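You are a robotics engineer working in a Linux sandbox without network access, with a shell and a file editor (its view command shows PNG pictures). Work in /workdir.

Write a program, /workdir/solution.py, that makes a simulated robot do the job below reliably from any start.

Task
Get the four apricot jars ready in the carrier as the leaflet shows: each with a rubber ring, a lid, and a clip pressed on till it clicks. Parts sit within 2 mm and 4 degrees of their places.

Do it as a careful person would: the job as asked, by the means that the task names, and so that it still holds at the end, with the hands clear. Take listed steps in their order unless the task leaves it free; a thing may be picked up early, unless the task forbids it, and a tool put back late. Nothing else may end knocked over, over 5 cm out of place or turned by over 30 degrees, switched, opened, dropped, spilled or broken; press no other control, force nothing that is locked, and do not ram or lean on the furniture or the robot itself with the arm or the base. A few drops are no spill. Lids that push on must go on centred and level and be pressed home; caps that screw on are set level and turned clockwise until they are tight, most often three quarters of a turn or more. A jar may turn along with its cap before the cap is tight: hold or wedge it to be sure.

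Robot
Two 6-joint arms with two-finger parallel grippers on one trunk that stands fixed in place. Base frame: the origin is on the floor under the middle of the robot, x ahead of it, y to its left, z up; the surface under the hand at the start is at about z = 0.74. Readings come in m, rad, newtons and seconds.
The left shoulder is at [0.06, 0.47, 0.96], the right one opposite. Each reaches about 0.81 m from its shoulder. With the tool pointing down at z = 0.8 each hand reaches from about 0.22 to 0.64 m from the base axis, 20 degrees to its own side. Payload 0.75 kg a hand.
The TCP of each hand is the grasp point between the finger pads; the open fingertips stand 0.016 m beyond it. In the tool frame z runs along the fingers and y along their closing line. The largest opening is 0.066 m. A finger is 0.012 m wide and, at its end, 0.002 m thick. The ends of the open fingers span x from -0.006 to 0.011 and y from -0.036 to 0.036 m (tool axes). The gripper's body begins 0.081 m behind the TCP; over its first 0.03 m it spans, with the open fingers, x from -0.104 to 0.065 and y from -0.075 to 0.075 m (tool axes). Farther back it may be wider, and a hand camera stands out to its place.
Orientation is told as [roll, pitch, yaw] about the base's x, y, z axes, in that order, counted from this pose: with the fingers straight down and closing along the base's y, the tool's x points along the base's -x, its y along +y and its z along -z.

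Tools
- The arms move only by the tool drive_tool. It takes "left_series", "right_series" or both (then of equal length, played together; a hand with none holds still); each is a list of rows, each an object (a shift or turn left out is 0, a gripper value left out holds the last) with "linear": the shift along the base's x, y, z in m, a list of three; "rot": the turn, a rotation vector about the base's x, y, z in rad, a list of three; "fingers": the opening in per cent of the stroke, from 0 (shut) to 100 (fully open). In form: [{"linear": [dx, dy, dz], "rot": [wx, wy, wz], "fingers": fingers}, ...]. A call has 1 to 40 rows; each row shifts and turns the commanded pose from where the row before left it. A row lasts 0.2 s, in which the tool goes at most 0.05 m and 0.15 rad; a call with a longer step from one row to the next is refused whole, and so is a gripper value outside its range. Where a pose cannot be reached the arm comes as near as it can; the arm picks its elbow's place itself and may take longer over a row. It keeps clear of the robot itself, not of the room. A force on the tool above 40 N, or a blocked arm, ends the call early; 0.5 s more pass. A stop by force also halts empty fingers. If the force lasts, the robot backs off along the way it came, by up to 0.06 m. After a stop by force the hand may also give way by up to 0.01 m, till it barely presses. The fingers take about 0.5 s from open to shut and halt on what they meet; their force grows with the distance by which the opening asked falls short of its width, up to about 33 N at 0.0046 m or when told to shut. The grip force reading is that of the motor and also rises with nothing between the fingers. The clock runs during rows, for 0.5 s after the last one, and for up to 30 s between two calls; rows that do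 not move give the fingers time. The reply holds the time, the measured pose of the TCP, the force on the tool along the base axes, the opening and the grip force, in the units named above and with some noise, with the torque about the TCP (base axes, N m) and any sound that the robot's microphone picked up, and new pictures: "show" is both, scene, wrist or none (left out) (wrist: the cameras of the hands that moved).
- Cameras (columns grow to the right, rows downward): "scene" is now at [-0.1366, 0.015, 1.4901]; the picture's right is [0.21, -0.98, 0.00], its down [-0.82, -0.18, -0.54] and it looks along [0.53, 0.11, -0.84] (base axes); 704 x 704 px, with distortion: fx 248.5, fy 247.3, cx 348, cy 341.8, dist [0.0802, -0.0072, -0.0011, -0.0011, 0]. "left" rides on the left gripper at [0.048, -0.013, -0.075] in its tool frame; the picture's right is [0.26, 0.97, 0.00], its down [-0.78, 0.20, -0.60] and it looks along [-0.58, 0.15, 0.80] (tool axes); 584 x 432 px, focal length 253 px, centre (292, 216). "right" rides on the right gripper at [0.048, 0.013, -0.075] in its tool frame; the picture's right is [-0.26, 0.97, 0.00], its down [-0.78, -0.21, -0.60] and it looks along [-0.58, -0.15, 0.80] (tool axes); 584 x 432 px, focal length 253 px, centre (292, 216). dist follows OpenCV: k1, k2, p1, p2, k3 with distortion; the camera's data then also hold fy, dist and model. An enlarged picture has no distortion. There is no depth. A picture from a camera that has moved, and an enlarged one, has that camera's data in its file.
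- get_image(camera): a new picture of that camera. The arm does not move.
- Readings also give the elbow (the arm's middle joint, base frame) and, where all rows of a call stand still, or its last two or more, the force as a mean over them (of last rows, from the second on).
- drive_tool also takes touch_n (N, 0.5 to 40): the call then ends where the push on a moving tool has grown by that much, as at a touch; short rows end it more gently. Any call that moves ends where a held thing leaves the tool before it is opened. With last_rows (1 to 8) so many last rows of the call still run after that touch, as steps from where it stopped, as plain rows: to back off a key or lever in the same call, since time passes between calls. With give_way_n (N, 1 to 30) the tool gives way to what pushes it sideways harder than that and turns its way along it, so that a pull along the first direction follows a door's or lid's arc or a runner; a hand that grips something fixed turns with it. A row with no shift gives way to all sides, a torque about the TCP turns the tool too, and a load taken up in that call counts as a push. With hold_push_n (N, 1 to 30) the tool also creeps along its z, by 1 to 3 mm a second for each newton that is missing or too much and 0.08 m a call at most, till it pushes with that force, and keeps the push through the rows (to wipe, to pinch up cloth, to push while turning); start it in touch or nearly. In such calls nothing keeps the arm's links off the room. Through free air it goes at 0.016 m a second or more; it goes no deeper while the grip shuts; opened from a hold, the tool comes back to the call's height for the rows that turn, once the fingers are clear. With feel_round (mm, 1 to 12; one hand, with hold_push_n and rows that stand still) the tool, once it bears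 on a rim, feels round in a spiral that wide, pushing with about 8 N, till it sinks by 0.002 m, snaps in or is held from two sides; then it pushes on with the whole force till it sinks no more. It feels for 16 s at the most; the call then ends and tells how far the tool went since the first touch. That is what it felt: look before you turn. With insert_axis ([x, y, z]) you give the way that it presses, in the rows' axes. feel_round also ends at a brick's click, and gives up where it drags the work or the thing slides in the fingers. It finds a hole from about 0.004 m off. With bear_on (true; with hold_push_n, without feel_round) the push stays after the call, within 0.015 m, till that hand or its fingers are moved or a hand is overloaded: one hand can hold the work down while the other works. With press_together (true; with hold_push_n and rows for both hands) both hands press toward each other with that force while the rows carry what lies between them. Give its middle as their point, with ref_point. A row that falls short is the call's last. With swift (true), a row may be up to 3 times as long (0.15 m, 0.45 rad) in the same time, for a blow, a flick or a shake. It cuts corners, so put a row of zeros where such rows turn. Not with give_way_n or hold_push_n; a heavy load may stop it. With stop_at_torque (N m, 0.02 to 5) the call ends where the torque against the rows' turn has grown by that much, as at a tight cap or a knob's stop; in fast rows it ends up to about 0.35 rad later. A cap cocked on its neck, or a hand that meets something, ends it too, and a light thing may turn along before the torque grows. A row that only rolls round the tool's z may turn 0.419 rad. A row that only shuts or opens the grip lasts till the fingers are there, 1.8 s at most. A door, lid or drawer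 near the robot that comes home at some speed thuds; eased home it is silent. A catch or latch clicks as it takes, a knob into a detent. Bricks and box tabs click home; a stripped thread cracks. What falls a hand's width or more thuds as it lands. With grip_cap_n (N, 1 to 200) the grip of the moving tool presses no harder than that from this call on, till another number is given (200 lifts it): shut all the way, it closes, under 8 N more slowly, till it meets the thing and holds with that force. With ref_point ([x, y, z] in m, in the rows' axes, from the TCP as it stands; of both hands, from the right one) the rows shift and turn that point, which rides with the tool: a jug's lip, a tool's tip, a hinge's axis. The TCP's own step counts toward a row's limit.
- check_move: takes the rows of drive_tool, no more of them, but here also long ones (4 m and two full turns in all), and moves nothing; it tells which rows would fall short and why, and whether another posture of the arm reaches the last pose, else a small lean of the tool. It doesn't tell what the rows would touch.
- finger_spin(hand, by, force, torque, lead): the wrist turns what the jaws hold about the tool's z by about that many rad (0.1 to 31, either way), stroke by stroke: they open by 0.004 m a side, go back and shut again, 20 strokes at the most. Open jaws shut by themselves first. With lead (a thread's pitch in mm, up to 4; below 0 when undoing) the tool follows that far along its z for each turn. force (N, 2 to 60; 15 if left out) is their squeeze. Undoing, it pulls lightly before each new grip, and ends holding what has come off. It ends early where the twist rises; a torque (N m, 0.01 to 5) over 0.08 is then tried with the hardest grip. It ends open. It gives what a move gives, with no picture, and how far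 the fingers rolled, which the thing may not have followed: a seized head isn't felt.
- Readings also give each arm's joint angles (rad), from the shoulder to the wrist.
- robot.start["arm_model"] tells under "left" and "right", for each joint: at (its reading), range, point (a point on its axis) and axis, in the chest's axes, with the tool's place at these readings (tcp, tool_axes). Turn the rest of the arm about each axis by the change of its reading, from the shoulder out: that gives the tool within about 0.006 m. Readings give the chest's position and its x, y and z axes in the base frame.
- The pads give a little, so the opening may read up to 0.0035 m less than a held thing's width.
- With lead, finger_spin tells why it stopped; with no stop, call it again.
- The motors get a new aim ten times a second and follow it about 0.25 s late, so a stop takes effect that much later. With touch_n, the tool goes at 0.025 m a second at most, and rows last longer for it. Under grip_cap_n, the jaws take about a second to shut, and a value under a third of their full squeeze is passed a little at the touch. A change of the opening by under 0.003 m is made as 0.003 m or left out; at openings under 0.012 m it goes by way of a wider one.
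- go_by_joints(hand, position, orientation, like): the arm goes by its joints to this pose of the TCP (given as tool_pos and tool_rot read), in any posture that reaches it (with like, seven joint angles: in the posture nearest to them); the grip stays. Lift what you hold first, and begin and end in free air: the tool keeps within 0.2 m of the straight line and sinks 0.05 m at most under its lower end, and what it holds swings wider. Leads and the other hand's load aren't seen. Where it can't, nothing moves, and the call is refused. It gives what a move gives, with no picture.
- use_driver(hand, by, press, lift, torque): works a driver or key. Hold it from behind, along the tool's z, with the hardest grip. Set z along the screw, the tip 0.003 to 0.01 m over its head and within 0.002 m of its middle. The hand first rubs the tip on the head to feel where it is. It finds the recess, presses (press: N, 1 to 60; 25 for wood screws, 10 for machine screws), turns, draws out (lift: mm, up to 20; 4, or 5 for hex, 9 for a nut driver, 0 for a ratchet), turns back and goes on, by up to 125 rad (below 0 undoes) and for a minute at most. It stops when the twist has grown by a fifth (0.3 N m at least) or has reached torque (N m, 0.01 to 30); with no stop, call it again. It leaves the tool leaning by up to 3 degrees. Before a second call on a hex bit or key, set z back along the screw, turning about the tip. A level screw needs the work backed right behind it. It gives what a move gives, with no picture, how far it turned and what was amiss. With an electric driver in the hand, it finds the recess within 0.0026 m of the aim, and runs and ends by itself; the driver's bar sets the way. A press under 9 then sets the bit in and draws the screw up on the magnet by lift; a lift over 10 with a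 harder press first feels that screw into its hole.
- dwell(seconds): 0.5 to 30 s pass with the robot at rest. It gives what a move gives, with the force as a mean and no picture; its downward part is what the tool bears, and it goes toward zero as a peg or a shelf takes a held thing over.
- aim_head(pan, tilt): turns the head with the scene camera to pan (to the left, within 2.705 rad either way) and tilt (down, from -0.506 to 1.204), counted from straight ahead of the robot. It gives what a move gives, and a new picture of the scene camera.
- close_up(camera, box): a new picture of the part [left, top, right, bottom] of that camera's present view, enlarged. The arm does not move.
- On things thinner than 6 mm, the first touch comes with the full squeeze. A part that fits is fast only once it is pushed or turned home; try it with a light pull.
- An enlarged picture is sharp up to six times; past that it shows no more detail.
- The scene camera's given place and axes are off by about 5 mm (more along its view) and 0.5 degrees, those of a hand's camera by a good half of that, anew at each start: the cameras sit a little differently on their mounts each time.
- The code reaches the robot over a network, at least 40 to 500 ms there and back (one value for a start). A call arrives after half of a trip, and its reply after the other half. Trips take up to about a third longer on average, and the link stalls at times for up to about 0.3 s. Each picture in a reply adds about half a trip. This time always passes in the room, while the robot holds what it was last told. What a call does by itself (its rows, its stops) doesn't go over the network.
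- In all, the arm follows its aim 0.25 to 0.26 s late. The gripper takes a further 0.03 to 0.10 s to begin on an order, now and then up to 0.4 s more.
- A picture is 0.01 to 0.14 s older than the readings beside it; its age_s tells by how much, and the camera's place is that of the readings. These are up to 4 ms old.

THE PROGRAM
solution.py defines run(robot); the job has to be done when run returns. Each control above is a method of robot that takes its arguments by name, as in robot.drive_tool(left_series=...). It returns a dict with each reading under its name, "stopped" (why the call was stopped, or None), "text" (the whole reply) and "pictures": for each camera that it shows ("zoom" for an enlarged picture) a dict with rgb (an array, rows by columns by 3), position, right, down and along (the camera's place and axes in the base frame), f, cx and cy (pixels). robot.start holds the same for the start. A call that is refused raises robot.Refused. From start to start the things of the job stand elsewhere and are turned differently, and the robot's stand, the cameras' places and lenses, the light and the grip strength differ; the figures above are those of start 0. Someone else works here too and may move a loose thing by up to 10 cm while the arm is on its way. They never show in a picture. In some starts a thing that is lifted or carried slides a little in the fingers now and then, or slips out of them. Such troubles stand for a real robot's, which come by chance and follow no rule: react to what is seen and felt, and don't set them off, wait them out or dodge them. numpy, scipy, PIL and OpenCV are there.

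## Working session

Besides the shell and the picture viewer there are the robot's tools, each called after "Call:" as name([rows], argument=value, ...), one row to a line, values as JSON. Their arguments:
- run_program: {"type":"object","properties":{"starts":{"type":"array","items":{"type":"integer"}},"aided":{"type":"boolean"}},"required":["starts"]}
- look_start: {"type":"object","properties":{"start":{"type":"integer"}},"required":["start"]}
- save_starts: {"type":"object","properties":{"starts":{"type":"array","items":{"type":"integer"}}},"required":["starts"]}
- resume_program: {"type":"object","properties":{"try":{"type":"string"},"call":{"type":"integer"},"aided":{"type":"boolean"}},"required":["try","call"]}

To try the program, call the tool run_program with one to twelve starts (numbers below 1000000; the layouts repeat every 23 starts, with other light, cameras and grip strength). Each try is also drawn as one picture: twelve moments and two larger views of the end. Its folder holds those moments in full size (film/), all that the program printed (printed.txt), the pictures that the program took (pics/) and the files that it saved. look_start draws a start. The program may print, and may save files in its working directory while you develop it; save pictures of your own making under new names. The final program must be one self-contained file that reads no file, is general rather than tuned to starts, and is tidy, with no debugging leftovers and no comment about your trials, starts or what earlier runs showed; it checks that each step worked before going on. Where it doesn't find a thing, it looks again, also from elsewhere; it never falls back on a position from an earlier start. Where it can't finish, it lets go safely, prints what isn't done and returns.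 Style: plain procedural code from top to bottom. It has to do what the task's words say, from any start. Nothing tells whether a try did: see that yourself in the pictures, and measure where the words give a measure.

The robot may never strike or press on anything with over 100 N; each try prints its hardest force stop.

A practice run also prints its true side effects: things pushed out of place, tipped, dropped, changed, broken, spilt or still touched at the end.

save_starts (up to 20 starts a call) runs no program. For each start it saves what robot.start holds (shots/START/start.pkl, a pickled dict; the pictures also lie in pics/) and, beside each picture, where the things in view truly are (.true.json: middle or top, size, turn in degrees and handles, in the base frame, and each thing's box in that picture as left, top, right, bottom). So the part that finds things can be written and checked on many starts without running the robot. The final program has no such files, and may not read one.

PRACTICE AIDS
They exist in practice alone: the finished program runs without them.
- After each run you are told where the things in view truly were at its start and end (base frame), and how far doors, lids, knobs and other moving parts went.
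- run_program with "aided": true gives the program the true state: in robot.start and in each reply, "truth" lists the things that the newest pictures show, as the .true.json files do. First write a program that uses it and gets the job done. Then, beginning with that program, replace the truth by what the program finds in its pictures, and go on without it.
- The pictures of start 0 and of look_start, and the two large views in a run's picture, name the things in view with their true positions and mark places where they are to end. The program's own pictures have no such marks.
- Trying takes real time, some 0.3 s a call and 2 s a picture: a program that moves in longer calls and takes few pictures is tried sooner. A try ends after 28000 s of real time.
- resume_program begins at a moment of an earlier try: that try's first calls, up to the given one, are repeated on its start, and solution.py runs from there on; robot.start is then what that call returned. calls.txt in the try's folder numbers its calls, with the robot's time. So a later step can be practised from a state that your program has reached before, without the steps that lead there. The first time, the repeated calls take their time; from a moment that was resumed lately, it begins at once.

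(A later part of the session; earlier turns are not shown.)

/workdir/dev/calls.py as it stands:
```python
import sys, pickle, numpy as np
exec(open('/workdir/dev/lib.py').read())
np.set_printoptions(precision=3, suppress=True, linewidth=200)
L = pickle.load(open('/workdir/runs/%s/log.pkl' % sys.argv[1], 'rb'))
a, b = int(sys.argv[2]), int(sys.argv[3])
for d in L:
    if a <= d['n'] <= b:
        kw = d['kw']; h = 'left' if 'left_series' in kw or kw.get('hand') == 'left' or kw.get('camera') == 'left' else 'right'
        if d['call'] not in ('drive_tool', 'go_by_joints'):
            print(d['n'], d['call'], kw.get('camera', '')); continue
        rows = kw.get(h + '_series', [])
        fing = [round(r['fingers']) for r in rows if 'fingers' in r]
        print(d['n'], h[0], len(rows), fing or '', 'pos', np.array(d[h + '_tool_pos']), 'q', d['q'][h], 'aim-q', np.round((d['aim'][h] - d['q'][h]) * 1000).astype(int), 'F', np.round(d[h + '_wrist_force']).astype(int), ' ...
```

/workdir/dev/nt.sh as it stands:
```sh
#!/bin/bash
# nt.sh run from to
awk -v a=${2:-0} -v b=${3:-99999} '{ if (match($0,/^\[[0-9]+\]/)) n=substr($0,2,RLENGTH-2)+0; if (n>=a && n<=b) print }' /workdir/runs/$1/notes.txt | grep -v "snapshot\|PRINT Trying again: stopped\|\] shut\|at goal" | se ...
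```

Call:
run_program(starts=[81,82,83,84,85,86,87,88,90,91,80,111], aided=true)

```text
start 81: the program ran to its end; ended at 2071 s after 973 calls; force stops 0; side effects: none; picture: runs/042_start81/film.png
truly, at the start (base frame, m): jar carrier middle [0.54, 0.075, 0.764], turned -90.0 degrees; apricot jar middle [0.666, 0.343, 0.798], turned 99.0 degrees; rubber ring middle [0.645, -0.09, 0.761], turned -90.0 degrees; tin lid middle [0.645, -0.255, 0.754], turned -90.0 degrees; apricot jar middle [0.62, 0.431, 0.798], turned -123.0 degrees; rubber ring middle [0.645, -0.165, 0.761], turned -90.0 degrees; tin lid middle [0.573, -0.255, 0.754], turned -90.0 degrees; apricot jar middle [0.525, 0.275, 0.798], turned -90.0 degrees; rubber ring middle [0.573, -0.09, 0.761], turned -90.0 degrees; tin lid middle [0.497, -0.255, 0.754], turned -90.0 degrees; apricot jar middle [0.525, 0.365, 0.798], turned -90.0 degrees; rubber ring middle [0.573, -0.165, 0.761], turned -90.0 degrees; tin lid middle [0.497, -0.175, 0.754], turned -90.0 degrees; spring clip middle [0.553, 0.459, 0.754], turned -86.0 degrees; spring clip middle [0.4, 0.342, 0.751], turned -67.0 degrees; spring clip middle [0.492, 0.441, 0.755], turned 35.0 degrees
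truly, at the end (base frame, m): jar carrier middle [0.54, 0.075, 0.764], turned -90.0 degrees; apricot jar middle [0.495, 0.12, 0.806], turned 68.0 degrees; tin lid middle [0.495, 0.121, 0.854], turned -1.0 degrees; apricot jar middle [0.495, 0.029, 0.806], turned 176.0 degrees; tin lid middle [0.495, 0.029, 0.854], turned -15.0 degrees; apricot jar middle [0.586, 0.12, 0.806], turned -104.0 degrees; tin lid middle [0.585, 0.03, 0.854], turned -134.0 degrees; apricot jar middle [0.585, 0.03, 0.806], turned -76.0 degrees; tin lid middle [0.585, 0.121, 0.854], turned -102.0 degrees; spring clip middle [0.495, 0.12, 0.854], turned 89.0 degrees; spring clip middle [0.495, 0.029, 0.854], turned 90.0 degrees; spring clip middle [0.585, 0.03, 0.854], turned 90.0 degrees; spring clip middle [0.586, 0.12, 0.854], turned 90.0 degrees
LEFT: [] mends 8 tries 25
calls 973 pictures 226 real 2478 s cpu 112 s rss 440 MB

start 82: the program ran to its end; ended at 1902 s after 1017 calls; force stops 0; side effects: none; picture: runs/042_start82/film.png
truly, at the start (base frame, m): jar carrier middle [0.54, 0.025, 0.764], turned -90.0 degrees; apricot jar middle [0.769, 0.279, 0.769], turned -83.0 degrees; rubber ring middle [0.645, -0.14, 0.761], turned -90.0 degrees; tin lid middle [0.667, -0.32, 0.754], turned -62.0 degrees; apricot jar middle [0.566, 0.39, 0.798], turned 99.0 degrees; rubber ring middle [0.645, -0.215, 0.761], turned -90.0 degrees; tin lid middle [0.573, -0.305, 0.754], turned -90.0 degrees; apricot jar middle [0.6, 0.227, 0.798], turned 9.0 degrees; rubber ring middle [0.573, -0.14, 0.761], turned -90.0 degrees; tin lid middle [0.474, -0.312, 0.754], turned 129.0 degrees; apricot jar middle [0.525, 0.315, 0.798], turned -90.0 degrees; rubber ring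 middle [0.573, -0.215, 0.761], turned -90.0 degrees; tin lid middle [0.463, -0.199, 0.754], turned -83.0 degrees; spring clip middle [0.455, 0.185, 0.767], turned -90.0 degrees; spring clip middle [0.475, 0.372, 0.755], turned -19.0 degrees; spring clip middle [0.404, 0.348, 0.746], turned -98.0 degrees
truly, at the end (base frame, m): jar carrier middle [0.54, 0.025, 0.764], turned -90.0 degrees; apricot jar middle [0.495, 0.071, 0.806], turned 14.0 degrees; rubber ring middle [0.495, 0.071, 0.847], turned -47.0 degrees; tin lid middle [0.495, 0.071, 0.854], turned 13.0 degrees; apricot jar middle [0.585, -0.02, 0.806], turned -22.0 degrees; rubber ring middle [0.495, -0.02, 0.847], turned -75.0 degrees; tin lid middle [0.585, -0.02, 0.854], turned -15.0 degrees; apricot jar middle [0.585, 0.071, 0.806], turned -6.0 degrees; rubber ring middle [0.584, 0.071, 0.847], turned 65.0 degrees; tin lid middle [0.585, 0.071, 0.854], turned -56.0 degrees; apricot jar middle [0.495, -0.02, 0.806], turned -18.0 degrees; rubber ring middle [0.585, -0.02, 0.847], turned -147.0 degrees; tin lid middle [0.496, -0.02, 0.855], turned -159.0 degrees; spring clip middle [0.585, 0.071, 0.854], turned -91.0 degrees; spring clip middle [0.585, -0.02, 0.854], turned 91.0 degrees; spring clip middle [0.495, 0.071, 0.854], turned 90.0 degrees
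LEFT: [] mends 12 tries 23
calls 1017 pictures 227 real 2388 s cpu 116 s rss 431 MB

start 83: the program ran to its end; ended at 1704 s after 775 calls; force stops 0; side effects: none; picture: runs/042_start83/film.png
truly, at the start (base frame, m): jar carrier middle [0.54, -0.025, 0.764], turned -90.0 degrees; apricot jar middle [0.607, 0.248, 0.798], turned 149.0 degrees; rubber ring middle [0.645, -0.19, 0.761], turned -90.0 degrees; tin lid middle [0.645, -0.355, 0.754], turned -90.0 degrees; apricot jar middle [0.614, 0.344, 0.798], turned -61.0 degrees; rubber ring middle [0.645, -0.265, 0.761], turned -90.0 degrees; tin lid middle [0.545, -0.362, 0.754], turned 106.0 degrees; apricot jar middle [0.525, 0.175, 0.798], turned -90.0 degrees; rubber ring middle [0.573, -0.19, 0.761], turned -90.0 degrees; tin lid middle [0.416, -0.299, 0.752], turned -82.0 degrees; apricot jar middle [0.525, 0.265, 0.798], turned -90.0 degrees; rubber ring middle [0.573, -0.265, 0.761], turned -90.0 degrees; tin lid middle [0.497, -0.275, 0.754], turned -90.0 degrees; spring clip middle [0.455, 0.135, 0.767], turned -90.0 degrees; spring clip middle [0.483, 0.338, 0.755], turned -147.0 degrees; spring clip middle [0.414, 0.301, 0.752], turned -87.0 degrees
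truly, at the end (base frame, m): jar carrier middle [0.54, -0.025, 0.764], turned -90.0 degrees; apricot jar middle [0.495, 0.02, 0.806], turned -121.0 degrees; tin lid middle [0.584, -0.07, 0.854], turned -90.0 degrees; apricot jar middle [0.494, -0.07, 0.806], turned -1.0 degrees; tin lid middle [0.494, -0.07, 0.854], turned -134.0 degrees; apricot jar middle [0.585, 0.021, 0.806], turned -150.0 degrees; tin lid middle [0.585, 0.021, 0.854], turned 128.0 degrees; apricot jar middle [0.584, -0.07, 0.806], turned 15.0 degrees; tin lid middle [0.495, 0.021, 0.854], turned -15.0 degrees; spring clip middle [0.585, 0.021, 0.854], turned -90.0 degrees; spring clip middle [0.494, -0.07, 0.854], turned 90.0 degrees; spring clip middle [0.495, 0.02, 0.854], turned 90.0 degrees; spring clip middle [0.584, -0.07, 0.854], turned 89.0 degrees
LEFT: [] mends 4 tries 21
calls 775 pictures 187 real 2056 s cpu 96 s rss 430 MB

start 84: the program ran to its end; ended at 2089 s after 1013 calls; force stops 0; side effects: none; picture: runs/042_start84/film.png
truly, at the start (base frame, m): jar carrier middle [0.54, -0.025, 0.764], turned -90.0 degrees; apricot jar middle [0.615, 0.175, 0.798], turned -90.0 degrees; rubber ring middle [0.645, -0.19, 0.761], turned -90.0 degrees; tin lid middle [0.645, -0.355, 0.754], turned -90.0 degrees; apricot jar middle [0.629, 0.256, 0.798], turned 174.0 degrees; rubber ring middle [0.645, -0.265, 0.761], turned -90.0 degrees; tin lid middle [0.573, -0.355, 0.754], turned -90.0 degrees; apricot jar middle [0.525, 0.175, 0.798], turned -90.0 degrees; rubber ring middle [0.573, -0.19, 0.761], turned -90.0 degrees; tin lid middle [0.497, -0.355, 0.754], turned -90.0 degrees; apricot jar middle [0.572, 0.346, 0.798], turned 166.0 degrees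; rubber ring middle [0.573, -0.265, 0.761], turned -90.0 degrees; tin lid middle [0.443, -0.259, 0.754], turned 89.0 degrees; spring clip middle [0.54, 0.228, 0.755], turned -172.0 degrees; spring clip middle [0.421, 0.36, 0.754], turned 129.0 degrees; spring clip middle [0.312, 0.12, 0.746], turned -122.0 degrees
truly, at the end (base frame, m): jar carrier middle [0.541, -0.025, 0.764], turned -90.0 degrees; apricot jar middle [0.585, 0.02, 0.806], turned -136.0 degrees; tin lid middle [0.495, 0.019, 0.854], turned -1.0 degrees; apricot jar middle [0.495, 0.02, 0.806], turned 68.0 degrees; tin lid middle [0.586, 0.021, 0.854], turned 15.0 degrees; apricot jar middle [0.585, -0.069, 0.806], turned -119.0 degrees; tin lid middle [0.495, -0.07, 0.854], turned -164.0 degrees; apricot jar middle [0.495, -0.069, 0.806], turned -142.0 degrees; tin lid middle [0.585, -0.07, 0.854], turned 6.0 degrees; spring clip middle [0.585, 0.02, 0.854], turned 90.0 degrees; spring clip middle [0.495, 0.02, 0.854], turned 90.0 degrees; spring clip middle [0.495, -0.069, 0.854], turned 90.0 degrees; spring clip middle [0.585, -0.069, 0.854], turned 91.0 degrees
LEFT: [] mends 10 tries 25
calls 1013 pictures 232 real 2538 s cpu 113 s rss 431 MB

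start 85: the program ran to its end; ended at 1827 s after 849 calls; force stops 0; side effects: none; picture: runs/042_start85/film.png
truly, at the start (base frame, m): jar carrier middle [0.54, -0.025, 0.764], turned -90.0 degrees; apricot jar middle [0.664, 0.269, 0.798], turned -54.0 degrees; rubber ring middle [0.645, -0.19, 0.761], turned -90.0 degrees; tin lid middle [0.645, -0.355, 0.754], turned -90.0 degrees; apricot jar middle [0.519, 0.44, 0.769], turned -7.0 degrees; rubber ring middle [0.645, -0.265, 0.761], turned -90.0 degrees; tin lid middle [0.573, -0.355, 0.754], turned -90.0 degrees; apricot jar middle [0.525, 0.175, 0.798], turned -90.0 degrees; rubber ring middle [0.573, -0.19, 0.761], turned -90.0 degrees; tin lid middle [0.497, -0.355, 0.754], turned -90.0 degrees; apricot jar middle [0.524, 0.278, 0.798], turned -86.0 degrees; rubber ring middle [0.573, -0.265, 0.761], turned -90.0 degrees; tin lid middle [0.497, -0.275, 0.754], turned -90.0 degrees; spring clip middle [0.457, 0.16, 0.755], turned 140.0 degrees; spring clip middle [0.376, 0.279, 0.746], turned -83.0 degrees; spring clip middle [0.433, 0.274, 0.755], turned -59.0 degrees
truly, at the end (base frame, m): jar carrier middle [0.54, -0.025, 0.764], turned -90.0 degrees; apricot jar middle [0.496, 0.02, 0.806], turned -70.0 degrees; tin lid middle [0.585, 0.02, 0.854], turned -1.0 degrees; apricot jar middle [0.495, -0.07, 0.806], turned -134.0 degrees; tin lid middle [0.495, -0.069, 0.854], turned -134.0 degrees; apricot jar middle [0.585, -0.07, 0.806], turned 151.0 degrees; tin lid middle [0.496, 0.02, 0.854], turned 0.0 degrees; apricot jar middle [0.585, 0.02, 0.806], turned 154.0 degrees; tin lid middle [0.585, -0.07, 0.854], turned -180.0 degrees; spring clip middle [0.495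, -0.07, 0.854], turned 91.0 degrees; spring clip middle [0.585, 0.02, 0.854], turned 89.0 degrees; spring clip middle [0.496, 0.02, 0.854], turned 90.0 degrees; spring clip middle [0.585, -0.07, 0.854], turned 91.0 degrees
LEFT: [] mends 7 tries 20
calls 849 pictures 194 real 2185 s cpu 102 s rss 435 MB

start 86: the program ran to its end; ended at 1583 s after 818 calls; force stops 0; side effects: none; picture: runs/042_start86/film.png
truly, at the start (base frame, m): jar carrier middle [0.54, 0.025, 0.764], turned -90.0 degrees; apricot jar middle [0.613, 0.315, 0.798], turned 99.0 degrees; rubber ring middle [0.645, -0.14, 0.761], turned -90.0 degrees; tin lid middle [0.59, -0.312, 0.754], turned -48.0 degrees; apricot jar middle [0.771, 0.341, 0.768], turned -85.0 degrees; rubber ring middle [0.645, -0.215, 0.761], turned -90.0 degrees; tin lid middle [0.411, -0.24, 0.751], turned 34.0 degrees; apricot jar middle [0.506, 0.487, 0.768], turned 177.0 degrees; rubber ring middle [0.573, -0.14, 0.761], turned -90.0 degrees; tin lid middle [0.497, -0.305, 0.754], turned -90.0 degrees; apricot jar middle [0.582, 0.234, 0.798], turned 172.0 degrees; rubber ring middle [0.573, -0.215, 0.761], turned -90.0 degrees; tin lid middle [0.697, -0.29, 0.752], turned 74.0 degrees; spring clip middle [0.496, 0.226, 0.755], turned -165.0 degrees; spring clip middle [0.41, 0.399, 0.752], turned 70.0 degrees; spring clip middle [0.401, 0.314, 0.755], turned -101.0 degrees
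truly, at the end (base frame, m): jar carrier middle [0.54, 0.025, 0.764], turned -90.0 degrees; apricot jar middle [0.585, -0.02, 0.806], turned 7.0 degrees; tin lid middle [0.495, -0.021, 0.854], turned -63.0 degrees; apricot jar middle [0.495, 0.07, 0.806], turned -147.0 degrees; tin lid middle [0.585, -0.02, 0.854], turned -85.0 degrees; apricot jar middle [0.496, -0.02, 0.806], turned 131.0 degrees; tin lid middle [0.495, 0.069, 0.854], turned 60.0 degrees; apricot jar middle [0.585, 0.069, 0.806], turned -158.0 degrees; tin lid middle [0.585, 0.069, 0.854], turned 134.0 degrees; spring clip middle [0.496, -0.02, 0.854], turned 90.0 degrees; spring clip middle [0.585, 0.069, 0.854], turned 90.0 degrees; spring clip middle [0.495, 0.07, 0.854], turned 90.0 degrees; spring clip middle [0.585, -0.02, 0.854], turned -89.0 degrees
LEFT: [] mends 7 tries 21
calls 818 pictures 196 real 1948 s cpu 98 s rss 416 MB

start 87: the program ran to its end; ended at 2013 s after 1050 calls; force stops 0; side effects: none; picture: runs/042_start87/film.png
truly, at the start (base frame, m): jar carrier middle [0.54, -0.025, 0.764], turned -90.0 degrees; apricot jar middle [0.62, 0.184, 0.798], turned -7.0 degrees; rubber ring middle [0.645, -0.19, 0.761], turned -90.0 degrees; tin lid middle [0.652, -0.371, 0.754], turned 166.0 degrees; apricot jar middle [0.615, 0.265, 0.798], turned -90.0 degrees; rubber ring middle [0.645, -0.265, 0.761], turned -90.0 degrees; tin lid middle [0.573, -0.355, 0.754], turned -90.0 degrees; apricot jar middle [0.532, 0.207, 0.798], turned -85.0 degrees; rubber ring middle [0.573, -0.19, 0.761], turned -90.0 degrees; tin lid middle [0.497, -0.355, 0.754], turned -90.0 degrees; apricot jar middle [0.595, 0.344, 0.798], turned -165.0 degrees; rubber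 ring middle [0.573, -0.265, 0.761], turned -90.0 degrees; tin lid middle [0.474, -0.284, 0.754], turned -103.0 degrees; spring clip middle [0.455, 0.135, 0.767], turned -90.0 degrees; spring clip middle [0.471, 0.218, 0.755], turned 93.0 degrees; spring clip middle [0.414, 0.334, 0.753], turned 45.0 degrees
truly, at the end (base frame, m): jar carrier middle [0.54, -0.025, 0.764], turned -90.0 degrees; apricot jar middle [0.585, 0.02, 0.806], turned -66.0 degrees; tin lid middle [0.585, 0.02, 0.854], turned -104.0 degrees; apricot jar middle [0.496, -0.07, 0.806], turned 167.0 degrees; tin lid middle [0.495, 0.02, 0.854], turned -104.0 degrees; apricot jar middle [0.586, -0.071, 0.806], turned -160.0 degrees; tin lid middle [0.496, -0.071, 0.854], turned -13.0 degrees; apricot jar middle [0.494, 0.02, 0.806], turned -102.0 degrees; rubber ring middle [0.494, 0.02, 0.847], turned 34.0 degrees; tin lid middle [0.586, -0.071, 0.854], turned -163.0 degrees; spring clip middle [0.585, 0.02, 0.854], turned -90.0 degrees; spring clip middle [0.494, 0.02, 0.854], turned 90.0 degrees; spring clip middle [0.496, -0.07, 0.854], turned 90.0 degrees; spring clip middle [0.586, -0.071, 0.854], turned 90.0 degrees
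LEFT: [] mends 15 tries 20
calls 1050 pictures 223 real 2542 s cpu 103 s rss 429 MB

start 88: the program ran to its end; ended at 1964 s after 971 calls; force stops 0; side effects: none; picture: runs/042_start88/film.png
truly, at the start (base frame, m): jar carrier middle [0.54, 0.125, 0.764], turned -90.0 degrees; apricot jar middle [0.615, 0.325, 0.798], turned -90.0 degrees; rubber ring middle [0.645, -0.04, 0.761], turned -90.0 degrees; tin lid middle [0.648, -0.195, 0.754], turned 158.0 degrees; apricot jar middle [0.599, 0.586, 0.769], turned 173.0 degrees; rubber ring middle [0.645, -0.115, 0.761], turned -90.0 degrees; tin lid middle [0.573, -0.205, 0.754], turned -90.0 degrees; apricot jar middle [0.766, 0.42, 0.768], turned 83.0 degrees; rubber ring middle [0.573, -0.04, 0.761], turned -90.0 degrees; tin lid middle [0.472, -0.268, 0.752], turned -83.0 degrees; apricot jar middle [0.512, 0.331, 0.798], turned 155.0 degrees; rubber ring middle [0.573, -0.115, 0.761], turned -90.0 degrees; tin lid middle [0.412, -0.095, 0.752], turned 27.0 degrees; spring clip middle [0.426, 0.32, 0.755], turned 74.0 degrees; spring clip middle [0.407, 0.377, 0.76], turned 17.0 degrees; spring clip middle [0.415, 0.475, 0.753], turned -157.0 degrees
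truly, at the end (base frame, m): jar carrier middle [0.54, 0.125, 0.764], turned -90.0 degrees; apricot jar middle [0.585, 0.08, 0.806], turned -29.0 degrees; tin lid middle [0.495, 0.079, 0.854], turned -127.0 degrees; apricot jar middle [0.495, 0.079, 0.806], turned 101.0 degrees; tin lid middle [0.495, 0.169, 0.854], turned -30.0 degrees; apricot jar middle [0.494, 0.17, 0.806], turned 30.0 degrees; tin lid middle [0.585, 0.17, 0.854], turned 142.0 degrees; apricot jar middle [0.585, 0.17, 0.806], turned -70.0 degrees; tin lid middle [0.586, 0.081, 0.854], turned 39.0 degrees; spring clip middle [0.494, 0.17, 0.854], turned 90.0 degrees; spring clip middle [0.495, 0.079, 0.854], turned -90.0 degrees; spring clip middle [0.585, 0.17, 0.854], turned 90.0 degrees; spring clip middle [0.585, 0.08, 0.854], turned 90.0 degrees
LEFT: [] mends 9 tries 26
calls 971 pictures 231 real 2369 s cpu 119 s rss 424 MB

start 90: the program ran to its end; ended at 1900 s after 981 calls; force stops 0; side effects: none; picture: runs/042_start90/film.png
truly, at the start (base frame, m): jar carrier middle [0.54, -0.075, 0.764], turned -90.0 degrees; apricot jar middle [0.504, 0.378, 0.769], turned 5.0 degrees; rubber ring middle [0.645, -0.24, 0.761], turned -90.0 degrees; tin lid middle [0.676, -0.402, 0.754], turned -30.0 degrees; apricot jar middle [0.653, 0.203, 0.798], turned 168.0 degrees; rubber ring middle [0.645, -0.315, 0.761], turned -90.0 degrees; tin lid middle [0.559, -0.431, 0.754], turned 93.0 degrees; apricot jar middle [0.509, 0.13, 0.798], turned -107.0 degrees; rubber ring middle [0.573, -0.24, 0.761], turned -90.0 degrees; tin lid middle [0.495, -0.352, 0.754], turned -113.0 degrees; apricot jar middle [0.525, 0.215, 0.798], turned -90.0 degrees; rubber ring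 middle [0.573, -0.315, 0.761], turned -90.0 degrees; tin lid middle [0.409, -0.343, 0.751], turned 33.0 degrees; spring clip middle [0.586, 0.184, 0.755], turned -105.0 degrees; spring clip middle [0.407, 0.202, 0.746], turned -86.0 degrees; spring clip middle [0.455, 0.235, 0.767], turned -90.0 degrees
truly, at the end (base frame, m): jar carrier middle [0.54, -0.075, 0.764], turned -90.0 degrees; apricot jar middle [0.495, -0.03, 0.806], turned 96.0 degrees; tin lid middle [0.496, -0.03, 0.854], turned -50.0 degrees; apricot jar middle [0.495, -0.119, 0.806], turned 137.0 degrees; rubber ring middle [0.495, -0.119, 0.847], turned -122.0 degrees; tin lid middle [0.496, -0.119, 0.854], turned 107.0 degrees; apricot jar middle [0.585, -0.03, 0.806], turned -108.0 degrees; tin lid middle [0.585, -0.12, 0.854], turned -159.0 degrees; apricot jar middle [0.585, -0.12, 0.806], turned 99.0 degrees; tin lid middle [0.585, -0.029, 0.854], turned -86.0 degrees; spring clip middle [0.585, -0.03, 0.854], turned 90.0 degrees; spring clip middle [0.495, -0.119, 0.854], turned 90.0 degrees; spring clip middle [0.495, -0.03, 0.854], turned -90.0 degrees; spring clip middle [0.585, -0.12, 0.854], turned 90.0 degrees
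LEFT: [] mends 10 tries 23
calls 981 pictures 224 real 2400 s cpu 140 s rss 429 MB

start 91: the program ran to its end; ended at 1833 s after 952 calls; force stops 0; side effects: none; picture: runs/042_start91/film.png
truly, at the start (base frame, m): jar carrier middle [0.54, 0.075, 0.764], turned -90.0 degrees; apricot jar middle [0.511, 0.4, 0.798], turned -83.0 degrees; rubber ring middle [0.645, -0.09, 0.761], turned -90.0 degrees; tin lid middle [0.645, -0.255, 0.754], turned -90.0 degrees; apricot jar middle [0.615, 0.365, 0.798], turned -90.0 degrees; rubber ring middle [0.645, -0.165, 0.761], turned -90.0 degrees; tin lid middle [0.573, -0.255, 0.754], turned -90.0 degrees; apricot jar middle [0.585, 0.28, 0.798], turned -144.0 degrees; rubber ring middle [0.573, -0.09, 0.761], turned -90.0 degrees; tin lid middle [0.497, -0.255, 0.754], turned -90.0 degrees; apricot jar middle [0.627, 0.53, 0.769], turned 6.0 degrees; rubber ring middle [0.573, -0.165, 0.761], turned -90.0 degrees; tin lid middle [0.434, -0.173, 0.754], turned -165.0 degrees; spring clip middle [0.413, 0.262, 0.752], turned 107.0 degrees; spring clip middle [0.508, 0.294, 0.755], turned 71.0 degrees; spring clip middle [0.397, 0.355, 0.746], turned -113.0 degrees
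truly, at the end (base frame, m): jar carrier middle [0.54, 0.075, 0.764], turned -90.0 degrees; apricot jar middle [0.586, 0.03, 0.806], turned -54.0 degrees; tin lid middle [0.496, 0.121, 0.854], turned -31.0 degrees; apricot jar middle [0.585, 0.12, 0.806], turned -167.0 degrees; tin lid middle [0.495, 0.03, 0.854], turned -105.0 degrees; apricot jar middle [0.495, 0.031, 0.806], turned 155.0 degrees; tin lid middle [0.584, 0.12, 0.854], turned -30.0 degrees; apricot jar middle [0.496, 0.12, 0.806], turned -142.0 degrees; tin lid middle [0.586, 0.03, 0.854], turned 105.0 degrees; spring clip middle [0.586, 0.03, 0.854], turned 90.0 degrees; spring clip middle [0.585, 0.12, 0.854], turned 90.0 degrees; spring clip middle [0.496, 0.12, 0.854], turned 90.0 degrees; spring clip middle [0.495, 0.031, 0.854], turned -90.0 degrees
LEFT: [] mends 10 tries 22
calls 952 pictures 219 real 2347 s cpu 101 s rss 432 MB

start 80: the program ran to its end; ended at 2662 s after 1225 calls; force stops 0; side effects: none; picture: runs/042_start80/film.png
truly, at the start (base frame, m): jar carrier middle [0.54, 0.025, 0.764], turned -90.0 degrees; apricot jar middle [0.771, 0.311, 0.768], turned -88.0 degrees; rubber ring middle [0.645, -0.14, 0.761], turned -90.0 degrees; tin lid middle [0.645, -0.305, 0.754], turned -90.0 degrees; apricot jar middle [0.654, 0.401, 0.798], turned -85.0 degrees; rubber ring middle [0.645, -0.215, 0.761], turned -90.0 degrees; tin lid middle [0.573, -0.305, 0.754], turned -90.0 degrees; apricot jar middle [0.57, 0.491, 0.768], turned -3.0 degrees; rubber ring middle [0.573, -0.14, 0.761], turned -90.0 degrees; tin lid middle [0.497, -0.305, 0.754], turned -90.0 degrees; apricot jar middle [0.525, 0.315, 0.798], turned -90.0 degrees; rubber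 ring middle [0.573, -0.215, 0.761], turned -90.0 degrees; tin lid middle [0.416, -0.21, 0.752], turned -115.0 degrees; spring clip middle [0.523, 0.237, 0.755], turned 111.0 degrees; spring clip middle [0.417, 0.393, 0.753], turned -14.0 degrees; spring clip middle [0.455, 0.335, 0.767], turned -90.0 degrees
truly, at the end (base frame, m): jar carrier middle [0.541, 0.024, 0.764], turned -90.0 degrees; apricot jar middle [0.497, 0.069, 0.806], turned -13.0 degrees; tin lid middle [0.496, -0.021, 0.854], turned -60.0 degrees; apricot jar middle [0.587, 0.07, 0.806], turned -150.0 degrees; tin lid middle [0.497, 0.069, 0.854], turned 15.0 degrees; apricot jar middle [0.496, -0.021, 0.806], turned -27.0 degrees; tin lid middle [0.587, 0.069, 0.854], turned 89.0 degrees; apricot jar middle [0.587, -0.021, 0.806], turned -180.0 degrees; tin lid middle [0.587, -0.021, 0.854], turned 96.0 degrees; spring clip middle [0.497, 0.069, 0.854], turned 90.0 degrees; spring clip middle [0.496, -0.021, 0.854], turned 90.0 degrees; spring clip middle [0.587, 0.07, 0.854], turned 90.0 degrees; spring clip middle [0.587, -0.021, 0.854], turned 90.0 degrees
LEFT: [] mends 20 tries 23
calls 1225 pictures 260 real 3324 s cpu 123 s rss 436 MB

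start 111: the program ran to its end; ended at 1954 s after 1038 calls; force stops 0; side effects: none; picture: runs/042_start111/film.png
truly, at the start (base frame, m): jar carrier middle [0.54, 0.125, 0.764], turned -90.0 degrees; apricot jar middle [0.615, 0.325, 0.798], turned -90.0 degrees; rubber ring middle [0.645, -0.04, 0.761], turned -90.0 degrees; tin lid middle [0.648, -0.195, 0.754], turned 158.0 degrees; apricot jar middle [0.599, 0.586, 0.769], turned 173.0 degrees; rubber ring middle [0.645, -0.115, 0.761], turned -90.0 degrees; tin lid middle [0.573, -0.205, 0.754], turned -90.0 degrees; apricot jar middle [0.766, 0.42, 0.768], turned 83.0 degrees; rubber ring middle [0.573, -0.04, 0.761], turned -90.0 degrees; tin lid middle [0.472, -0.268, 0.752], turned -83.0 degrees; apricot jar middle [0.512, 0.331, 0.798], turned 155.0 degrees; rubber ring middle [0.573, -0.115, 0.761], turned -90.0 degrees; tin lid middle [0.412, -0.095, 0.752], turned 27.0 degrees; spring clip middle [0.426, 0.32, 0.755], turned 74.0 degrees; spring clip middle [0.407, 0.377, 0.76], turned 17.0 degrees; spring clip middle [0.415, 0.475, 0.753], turned -157.0 degrees
truly, at the end (base frame, m): jar carrier middle [0.54, 0.125, 0.764], turned -90.0 degrees; apricot jar middle [0.585, 0.17, 0.806], turned -135.0 degrees; tin lid middle [0.495, 0.079, 0.854], turned -126.0 degrees; apricot jar middle [0.495, 0.08, 0.806], turned 107.0 degrees; tin lid middle [0.495, 0.17, 0.854], turned -119.0 degrees; apricot jar middle [0.495, 0.169, 0.806], turned 34.0 degrees; tin lid middle [0.585, 0.17, 0.854], turned 141.0 degrees; apricot jar middle [0.586, 0.08, 0.806], turned 52.0 degrees; tin lid middle [0.586, 0.079, 0.854], turned 130.0 degrees; spring clip middle [0.495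, 0.169, 0.854], turned 90.0 degrees; spring clip middle [0.495, 0.08, 0.854], turned -90.0 degrees; spring clip middle [0.585, 0.17, 0.854], turned 90.0 degrees; spring clip middle [0.586, 0.08, 0.854], turned 91.0 degrees
LEFT: [] mends 11 tries 27
calls 1038 pictures 247 real 2437 s cpu 121 s rss 438 MB
```

```bash
cd /workdir && grep -H "PRINT\|STOPPED\|NOT LANDED\|board moved\|SEARCHED\|gone" runs/042_*/notes.txt | sed 's/runs.042_start//; s/.notes.txt//' | grep -v "All four" | cut -c1-170; python3 dev/fin.py 042 | cut -c1-200
```

```text
111:[198] gone jar @-215,-50,20 t90 0.39219805569286537
111:[404] STOPPED stopped in row 28 (right hand): the held thing left the tool; the commanded pose is now the measured one
111:[405] PRINT Setback: stopped in row 28 (right hand): the held thing left the tool; the commanded pose is now the measured one
111:[597] PRINT Setback: the lid is no longer there
111:[602] gone lid @33,-330,5 t0 0.07081447963800905
111:[809] NOT LANDED (1.5 -1.1 13.0) F [-9. 11. 20.] open 17.4
111:[809] PRINT Setback: the fingers do not come down around the clip
80:[214] board moved (0.0 0.0 0.0 0.0 0.0 0.0) carrier (0.7 -0.6 -0.0 -0.0 -0.0 0.0)
80:[284] board moved (0.0 0.0 0.0 0.0 0.0 0.0) carrier (0.7 -0.3 -0.0 -0.0 0.0 0.0)
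80:[362] NOT LANDED (0.2 1.3 7.4) F [-8. -8.  0.] open 2.5
80:[362] PRINT Setback: the ring does not go into its place
80:[459] PRINT Setback: the ring does not sit right
81:[522] PRINT Setback: the lid is not where it seemed to be
81:[778] PRINT Setback: the clip is not seen in the hand
81:[790] gone clip @-140,268,2 t109 0.11978475600766622
81:[924] PRINT Setback: the clip cannot be set down there as it is held
82:[266] gone jar @-215,51,20 t90 0.3634124237930466
84:[188] PRINT Setback: the jar cannot be set down there as it is held
84:[298] PRINT Setback: the ring does not sit right
84:[302] board moved (0.0 0.0 0.0 0.0 0.0 0.0) carrier (0.7 -0.0 -0.0 -0.0 0.0 0.0)
84:[347] PRINT Setback: the ring does not sit right
84:[447] PRINT Setback: the ring does not sit right
84:[808] PRINT Setback: the clip is no longer there
84:[813] gone clip @0,252,5 t91 0.00031432420296362816
85:[301] gone clip @-83,184,6 t92 0.5463755199049317
85:[655] gone clip @-83,184,6 t91 0.5481431966726085
88:[189] gone jar @-215,-47,20 t90 0.3427170868347339
88:[332] PRINT Setback: the ring does not sit right
90:[135] gone clip @46,259,6 t92 0.5356234096692112
042_start111 0 j( 1  0) r( 1  0) l( 1 -1)   ->   j( 1  0) r( 1  0) l( 1 -1)
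042_start111 1 j( 0 -1) r( 0 -1) l( 0 -2)   ->   j( 0  0) r( 0  0) l( 0  0) c( 0  0)
042_start111 2 j( 0  0) r(-1  0) l(-1  0)   ->   j( 0  0) r( 0  0) l( 0 -1) c( 0  0)
042_start111 3 j( 1 -1) r( 1 -1) l( 1 -1)   ->   j( 0 -1) r( 0 -1) l( 0  0) c( 0 -1)
042_start80 0 j( 1  0) r( 0 -1) l( 1  0)   ->   j( 1  0) r( 0 -1) l( 1  0)
042_start80 1 j( 0  1) r( 0  1) l( 0  1)   ->   j( 1  1) r( 1  0) l( 1  0) c( 1  1)
042_start80 2 j(-1  1) r(-1  1) l(-2  1)   ->   j( 0  0) r( 0  0) l( 0  0) c( 0  0)
042_start80 3 j( 0  1) r( 0  1) l( 1  1)   ->   j( 1  0) r( 1  0) l( 1  0) c( 1  0)
042_start81 0 j( 0  1) r( 0  1) l( 0  0)   ->   j( 0  0) r( 0  0) l( 0  0) c( 0  0)
042_start81 1 j( 1  0) r( 1  0) l( 0  1)   ->   j( 1  0) r( 1  0) l( 0  1)
042_start81 2 j( 0  0) r( 0  0) l( 0 -1)   ->   j( 0 -1) r( 0  0) l( 0 -1) c( 0 -1)
042_start81 3 j( 0  1) r( 0  1) l( 0  1)   ->   j( 0  0) r( 0  1) l( 0  1) c( 0  0)
042_start82 0 j(-1  0) r(-1 -1) l(-1 -1)   ->   j( 0  0) r( 0  0) l( 0  0) c( 0  0)
042_start82 1 j(-1  1) r(-1  0) l(-1  0)   ->   j( 0  1) r(-1  1) l( 0  1) c( 0  1)
042_start82 2 j(-1  0) r(-1  1) l(-1  1)   ->   j( 0  0) r( 0  0) l( 1  0)
042_start82 3 j( 0  0) r( 0  0) l(-1  0)   ->   j( 0  1) r( 0  1) l( 0  1) c( 0  1)
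042_start83 0 j(-1  0) r(-1  0) l(-1  0)   ->   j(-1  0) r(-1  0) l(-1  0)
042_start83 1 j(-1  0) r(-1  1) l(-1  0)   ->   j( 0  1) r( 0  1) l( 0  1) c( 0  1)
042_start83 2 j(-1  0) r( 0  0) l( 0  0)   ->   j(-1  0) r( 0  0) l(-1  0) c(-1  0)
042_start83 3 j(-1  0) r(-1 -1) l(-1  0)   ->   j( 0  0) r( 0  0) l( 0  1) c( 0  0)
042_start84 0 j(-1  1) r(-1  1) l(-1  0)   ->   j(-1  1) r(-1  1) l(-1  0)
042_start84 1 j( 0  0) r( 0 -1) l(-1 -1)   ->   j(-1  0) r( 0  1) l( 0  1) c(-1  0)
042_start84 2 j( 0  1) r( 0  1) l( 0  1)   ->   j(-1  1) r(-1  0) l(-1  0) c(-1  1)
042_start84 3 j( 0  1) r( 0  1) l( 0  1)   ->   j(-1  0) r(-1 -1) l(-1 -1) c(-1  0)
042_start85 0 j( 0  0) r( 0  0) l( 0  0)   ->   j( 0  0) r( 0  0) l( 0  0)
042_start85 1 j( 1  0) r( 1  0) l( 1  0)   ->   j( 0  0) r( 0  0) l( 0  0) c( 0  0)
042_start85 2 j( 0  1) r(-1  1) l( 0  2)   ->   j( 0  0) r( 0  0) l( 0  1) c( 0  0)
042_start85 3 j( 0  1) r( 0  1) l( 0  1)   ->   j( 1  0) r( 1  1) l( 1  0) c( 1  0)
042_start86 0 j( 0  0) r( 0  0) l( 0  0)   ->   j( 0  0) r( 0  0) l( 0  0)
042_start86 1 j( 0  0) r( 0  0) l(-1  0)   ->   j( 0 -1) r( 0 -1) l( 0 -1) c( 0 -1)
042_start86 2 j(-1 -1) r(-1  0) l(-1 -1)   ->   j( 1  0) r( 1  0) l( 0 -1) c( 1  0)
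042_start86 3 j( 0  0) r( 0  0) l( 0  0)   ->   j( 0  0) r( 0  0) l( 0 -1) c( 0  0)
042_start87 0 j( 1 -1) r( 0 -1) l( 1 -1)   ->   j( 1 -1) r( 0 -1) l( 1 -1)
042_start87 1 j( 0  1) r( 0  1) l(-1  1)   ->   j( 0  0) r( 0  0) l( 0  0) c( 0  0)
042_start87 2 j( 0 -1) r( 0 -1) l( 0 -2)   ->   j( 1  0) r( 1  0) l( 1 -1) c( 1  0)
042_start87 3 j( 1 -1) r( 0 -1) l( 0 -2)   ->   j(-1  0) r(-1  0) l( 0  0) c(-1  0)
042_start88 0 j( 0  0) r( 0  1) l( 1  1)   ->   j( 0  0) r( 0  1) l( 1  1)
042_start88 1 j( 0  0) r( 0  0) l(-1  0)   ->   j( 0  0) r( 0  0) l( 0  0) c( 0  0)
042_start88 2 j( 0  0) r( 0  0) l( 0  0)   ->   j( 0 -1) r( 0  0) l( 0 -1) c( 0 -1)
042_start88 3 j(-1  0) r( 0  1) l( 0  0)   ->   j(-1  0) r( 0  0) l( 0 -1) c(-1  0)
042_start90 0 j( 0  0) r( 0  1) l( 0  0)   ->   j( 0  0) r( 0  1) l( 0  0)
042_start90 1 j( 0  0) r( 0  0) l( 0  1)   ->   j( 0  0) r( 0  0) l( 0  1) c( 0  0)
042_start90 2 j( 0  0) r( 0  0) l( 0  1)   ->   j( 0  1) r( 0  1) l( 1  1) c( 0  1)
042_start90 3 j( 1 -1) r( 1 -1) l( 0 -1)   ->   j( 0  0) r( 1  0) l( 1  0) c( 0  0)
042_start91 0 j( 0  0) r( 0  0) l( 0  0)   ->   j( 1  0) r( 0  0) l( 1  0) c( 1  0)
042_start91 1 j(-1  1) r(-1  1) l(-1  2)   ->   j( 0  0) r( 0  0) l(-1  0) c( 0  0)
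042_start91 2 j( 0  1) r( 0  1) l( 0  0)   ->   j( 0  1) r( 0  1) l( 0  0)
042_start91 3 j( 0  1) r( 0  1) l( 0  0)   ->   j( 1  0) r( 1  0) l( 1  1) c( 1  0)
```

```bash
cd /workdir && W=175 bash dev/nt.sh 042_start80 150 470 | grep -v "landed"
```

```text
[152] hold jar 0.55/0.56 (0.5 0.8 0.2 -0.9 -0.7 0.5) err (-0.2 0.2 -0.7) tilt 0/0 
[163] see jar 0.72 moved (-1.1 0.4 -0.1) err (-0.0 0.4 -0.1) tilt 0/0 
[163] inspect jar (1.2 0.1) 0.0 TRUE (-1.0 0.0 0.0) tilt 0 yaw -150
[167] SEAT 1 0.66 j(-1.2 0.5) tw 0.0 TRUE (-1 0 0.0) tilt 0 yaw -150
[170] see jar 0.49 moved (-0.2 0.2 -1.4) err (-0.9 -0.4 -0.8) tilt 90/90 
[170] PLAN jar 2 @29,466,18 t90 left 40 6 tilt 45 cost 1.2 seat
[173] hover jar 0.43/0.42 moved (0.5 0.2 1.4) err (-0.4 -0.1 0.6) tilt 90/90 
[184] hold jar 0.43/0.50 (-2.8 -0.0 -3.2 6.4 -26.0 6.7) err (-1.7 0.3 0.3) tilt 1/1 
[210] see jar 0.71 moved (1.4 -0.5 -0.6) err (1.5 -0.5 -0.6) tilt 0/0 
[210] inspect jar (1.5 0.6) 0.0 TRUE (-0.0 0.0 0.0) tilt 0 yaw -28
[214] board moved (0.0 0.0 0.0 0.0 0.0 0.0) carrier (0.7 -0.6 -0.0 -0.0 -0.0 0.0)
[214] SEAT 0 0.65 j(-0.0 0.4) tw 0.0 TRUE (-0 0 0.0) tilt 0 yaw 180
[214] SEAT 1 0.64 j(-1.2 0.7) tw 0.0 TRUE (-1 0 0.0) tilt 0 yaw -150
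[214] SEAT 2 0.65 j(0.2 0.1) tw 0.0 TRUE (-0 0 0.0) tilt 0 yaw -28
[217] see jar 0.68 moved (2.0 1.3 -0.8) err (1.9 0.9 -0.5) tilt 90/90 
[217] PLAN jar 3 @232,287,19 t90 left 59 18 tilt 52 cost 13.3 @-215,50,20 t90
[220] hover jar 0.68/0.65 moved (-0.3 -0.2 1.1) err (1.6 0.7 0.6) tilt 90/90 
[227] hauled 7 (5.3 7.5 10.0 10.0 10.0 10.0 10.3) (0.5 0.3 -1.2 -0.3 -0.7 -0.7) F [ 1.  0. -5.] open 56.5
[232] hold jar 0.75/0.75 (-0.3 0.5 -0.8 0.7 5.0 0.5) err (0.9 -0.4 -0.9) tilt 90/90 
[246] see jar 0.59 moved (0.6 2.5 -1.6) err (1.4 -0.0 -1.8) tilt 90/90 
[246] PLAN jar 3 @-215,53,18 t90 left 40 6 tilt 45 cost 1.2 seat
[249] hover jar 0.46/0.36 moved (-0.1 -0.7 0.6) err (1.3 -0.7 -1.2) tilt 90/90 
[258] hold jar 0.34/0.39 (3.2 0.6 2.4 -1.9 12.0 -1.9) err (-1.8 0.4 1.2) tilt 1/2 
[280] see jar 0.67 moved (-1.0 -0.3 -0.3) err (0.9 -0.8 -0.3) tilt 0/0 
[280] inspect jar (1.0 0.3) 0.0 TRUE (-1.0 0.0 0.0) tilt 0 yaw -12
[284] board moved (0.0 0.0 0.0 0.0 0.0 0.0) carrier (0.7 -0.3 -0.0 -0.0 0.0 0.0)
[284] SEAT 3 0.65 j(-1.8 0.2) tw 0.0 TRUE (-1 0 0.0) tilt 0 yaw -12
[294] recentre jar 3 (1.7 -0.2 -0.0) twist 0.0 left tilt 30 closing [0.86 0.5 ] F [ 2. -2. -1.] open 54.2
[307] SEAT 3 0.65 j(-0.7 1.2) tw 0.0 TRUE (-0 1 0.0) tilt 0 yaw -12
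[310] see ring 0.88 moved (-1.8 -0.3 2.4) err (0.8 -1.5 0.3) tilt 1/0 
[310] PLAN ring 0 @33,-166,12 t1 right 17 4 tilt 42 cost 0.7 seat
[313] hover ring 0.66/0.68 moved (-0.2 0.2 -0.7) err (0.6 -1.3 -0.4) tilt 0/0 
[321] hold ring 0.49/0.53 (-1.4 -0.4 -1.1 40.3 29.3 -58.4) err (2.3 -0.4 -2.1) tilt 4/5 
[321] base jar 0.55 84 (-0.5 -0.5 -0.2) err (-0.2 -0.9 -0.2) tilt 0/0 
[333] see ring 0.62 moved (0.3 0.0 0.0) err (0.5 -1.4 -0.4) tilt 0/0 
[333] inspect ring (0.3 0.0) 0.0 TRUE (1.0 1.0 0.4) tilt 0 yaw -139
[337] SEAT 0 0.79 j(-0.4 0.7) r(0.2 0.5) tw 0.0 TRUE (1 1 0.0) (1 1 0.4) tilt 0 yaw -139
[340] see ring 0.87 moved (-1.2 0.4 0.7) err (1.0 -0.9 -0.8) tilt 0/0 
[340] PLAN ring 1 @33,-240,11 t0 right 20 2 tilt 53 cost 3.7 seat
[343] hover ring 0.46/0.49 moved (-0.2 0.2 -0.2) err (0.9 -0.7 -1.0) tilt 0/0 
[355] hold ring 0.59/0.59 (-0.3 0.6 -0.5 -23.4 -22.7 -9.3) err (1.4 0.4 -1.6) tilt 8/8 
[355] base jar 0.53 80 (0.0 -0.5 -0.2) err (0.1 -1.6 -0.2) tilt 0/0 
[362] NOT LANDED (0.2 1.3 7.4) F [-8. -8.  0.] open 2.5
[362] PRINT Setback: the ring does not go into its place
[377] see ring 0.93 moved (-1.1 -0.1 1.2) err (1.3 -1.2 -0.5) tilt 0/0 
[377] PLAN ring 1 @105,-165,11 t0 right 20 21 tilt 53 cost 3.7 seat
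[380] hover ring 0.62/0.66 moved (0.1 0.4 -0.1) err (1.4 -0.8 -0.6) tilt 0/0 
[392] hold ring 0.63/0.64 (0.2 0.1 0.1 6.2 5.0 -7.1) err (1.2 -1.2 -0.4) tilt 9/9 
[392] base jar 0.54 82 (0.0 -0.5 -0.2) err (0.1 -1.6 -0.2) tilt 0/0 
[403] see ring 0.63 moved (0.2 -0.3 -0.6) err (1.3 -0.5 -1.0) tilt 0/0 
[403] inspect ring (0.4 0.6) 0.0 TRUE (-1.0 0.0 0.4) tilt 0 yaw -30
[407] SEAT 1 0.72 j(-1.8 0.2) r(-1.3 -0.2) tw 0.0 TRUE (-1 0 0.0) (-1 0 0.4) tilt 0 yaw -30
[418] recentre ring 1 (1.7 -0.3 0.0) twist 0.0 left tilt 28 closing [-0.87 -0.5 ] F [ 1. -0. -0.] open 54.4
[428] SEAT 1 0.74 j(-0.3 1.4) r(0.5 1.1) tw 0.0 TRUE (1 1 0.0) (1 1 0.4) tilt 0 yaw -30
[431] see ring 0.89 moved (1.6 -1.0 -0.8) err (1.5 -0.7 -0.8) tilt 0/0 
[431] PLAN ring 2 @34,-241,11 t0 right 11 13 tilt 22 cost 0.3 seat
[434] hover ring 0.67/0.68 moved (0.2 -0.3 0.1) err (1.7 -1.0 -0.8) tilt 0/0 
[444] hold ring 0.49/0.59 (-3.4 0.3 -0.7 29.3 -12.4 -136.8) err (0.9 -1.1 -0.2) tilt 4/3 
[444] base jar 0.65 99 (-0.4 -0.4 -0.1) err (0.1 -1.1 -0.1) tilt 0/0 
[459] see ring 0.64 moved (-0.7 -0.5 4.5) err (-0.2 -1.2 4.1) tilt 9/0 
[459] inspect ring (0.8 4.5) 8.5 TRUE (1.0 0.0 0.4) tilt 0 yaw -43
[459] PRINT Setback: the ring does not sit right
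[466] see ring 0.64 moved (-0.2 -0.0 0.4) err (-0.4 -1.3 4.5) tilt 9/0 
```

```bash
cd /workdir && python3 dev/calls.py 042_start80 184 208 | cut -c1-200; W=175 bash dev/nt.sh 042_start80 184 208; W=175 bash dev/nt.sh 042_start80 258 278
```

```text
184 close_up left
185 l 4  pos [ 0.486 -0.016  0.834] q [-1.031  0.96   0.969  0.82   0.919  1.653] aim-q [  1 -33 -30 -27  20  38] F [ 0 -1 -4] op 56.5  
186 l 7  pos [ 0.487 -0.015  0.835] q [-1.031  0.958  0.972  0.826  0.922  1.653] aim-q [  2 -33 -15   6  -2   1] F [-2  3 -4] op 56.5  
187 l 7  pos [ 0.487 -0.017  0.837] q [-1.031  0.957  0.969  0.824  0.918  1.66 ] aim-q [  2 -32 -12   9   2  -7] F [-3  4 -3] op 56.5  
188 l 6  pos [ 0.487 -0.016  0.817] q [-1.034  0.991  0.974  0.855  0.898  1.607] aim-q [  5 -67 -18 -22  21  46] F [-2 -2  1] op 56.5  
189 l 7  pos [ 0.486 -0.017  0.817] q [-1.034  0.993  0.971  0.852  0.899  1.609] aim-q [  6 -25 -14   6  -6  -1] F [-5  4  1] op 56.5  
190 l 7  pos [ 0.486 -0.017  0.815] q [-1.035  0.995  0.969  0.848  0.901  1.618] aim-q [  7 -24 -12   8 -10  -9] F [-9 10  2] op 56.5  
191 l 7  pos [ 0.486 -0.016  0.809] q [-1.031  1.002  0.974  0.845  0.885  1.613] aim-q [  5 -29 -18  11   4  -4] F [-2  2 -3] op 56.5  
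192 l 7  pos [ 0.486 -0.017  0.809] q [-1.032  1.002  0.972  0.845  0.887  1.607] aim-q [  7 -27 -16  11  -1  -1] F [ 0 -1 -3] op 56.5  
193 l 7  pos [ 0.486 -0.016  0.81 ] q [-1.032  1.004  0.969  0.848  0.892  1.611] aim-q [  8 -29 -14  10  -3  -7] F [ 2 -5 -4] op 56.5  
194 l 4  pos [ 0.486 -0.017  0.805] q [-1.032  1.012  0.97   0.853  0.885  1.597] aim-q [  8 -38 -15   7   6   8] F [-1 -5 -3] op 56.5  
195 l 7  pos [ 0.486 -0.017  0.804] q [-1.034  1.016  0.968  0.859  0.886  1.599] aim-q [ 10 -29 -14   8  -3  -6] F [-2 -1 -2] op 56.5  
196 l 7  pos [ 0.486 -0.017  0.804] q [-1.033  1.016  0.965  0.855  0.888  1.604] aim-q [ 10 -29 -11  14  -4 -11] F [-5  5 -2] op 56.5  
197 l 7  pos [ 0.486 -0.017  0.804] q [-1.033  1.016  0.967  0.857  0.887  1.597] aim-q [ 11 -30 -13  11  -3  -4] F [-2 -1 -2] op 56.5  
198 l 7  pos [ 0.486 -0.017  0.804] q [-1.032  1.016  0.967  0.855  0.885  1.599] aim-q [ 11 -30 -11  14  -3  -9] F [-4  1 -3] op 56.5  
199 l 7  pos [ 0.486 -0.017  0.804] q [-1.033  1.016  0.967  0.859  0.887  1.593] aim-q [ 13 -32 -10  10  -5  -2] F [-3  1 -3] op 56.5  
200 l 7  pos [ 0.487 -0.017  0.804] q [-1.033  1.015  0.97   0.86   0.881  1.597] aim-q [ 13 -31 -13  10   1  -7] F [ 0 -3 -3] op 56.5  
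201 l 7  pos [ 0.487 -0.017  0.804] q [-1.032  1.014  0.972  0.862  0.88   1.593] aim-q [ 14 -31 -14   8   2  -1] F [ 1 -8 -1] op 56.5  
202 l 7  pos [ 0.487 -0.017  0.804] q [-1.031  1.012  0.973  0.857  0.879  1.597] aim-q [ 14 -30 -16  11   4  -5] F [-1 -1 -3] op 56.5  
203 l 7  pos [ 0.487 -0.017  0.806] q [-1.031  1.012  0.964  0.848  0.89   1.602] aim-q [ 14 -30  -7  19  -5  -8] F [-4  4 -4] op 56.5  
204 l 7  pos [ 0.487 -0.017  0.805] q [-1.031  1.012  0.969  0.855  0.883  1.597] aim-q [ 15 -30 -14  12   4  -3] F [ 1 -6 -4] op 56.5  
205 l 7  pos [ 0.487 -0.016  0.805] q [-1.032  1.014  0.969  0.857  0.887  1.593] aim-q [ 16 -31 -12  13  -1  -1] F [ 1 -6 -4] op 56.5  
206 l 2  pos [ 0.486 -0.016  0.804] q [-1.032  1.013  0.974  0.86   0.883  1.592] aim-q [ 16 -29 -17  11   3   0] F [-1  1 -2] op 56.5  
207 l 2 [100] pos [ 0.492 -0.011  0.804] q [-1.021  1.014  0.971  0.859  0.888  1.593] aim-q [  4 -23  -9   5  -1  -4] F [0 0 0] op 65.9  
208 l 10  pos [ 0.499 -0.004  0.887] q [-1.006  0.884  0.936  0.775  0.998  1.742] aim-q [ -11  106   26   89 -111 -153] F [ 1 -3 -1] op 65.9  
[184] hold jar 0.43/0.50 (-2.8 -0.0 -3.2 6.4 -26.0 6.7) err (-1.7 0.3 0.3) tilt 1/1 
[193] landed 1.7 (-1.2 -0.7 -1.7)
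[205] landed 2.5 (-0.7 -0.6 0.1)
[258] hold jar 0.34/0.39 (3.2 0.6 2.4 -1.9 12.0 -1.9) err (-1.8 0.4 1.2) tilt 1/2 
[275] landed 3.5 (0.3 -1.3 1.7)
```

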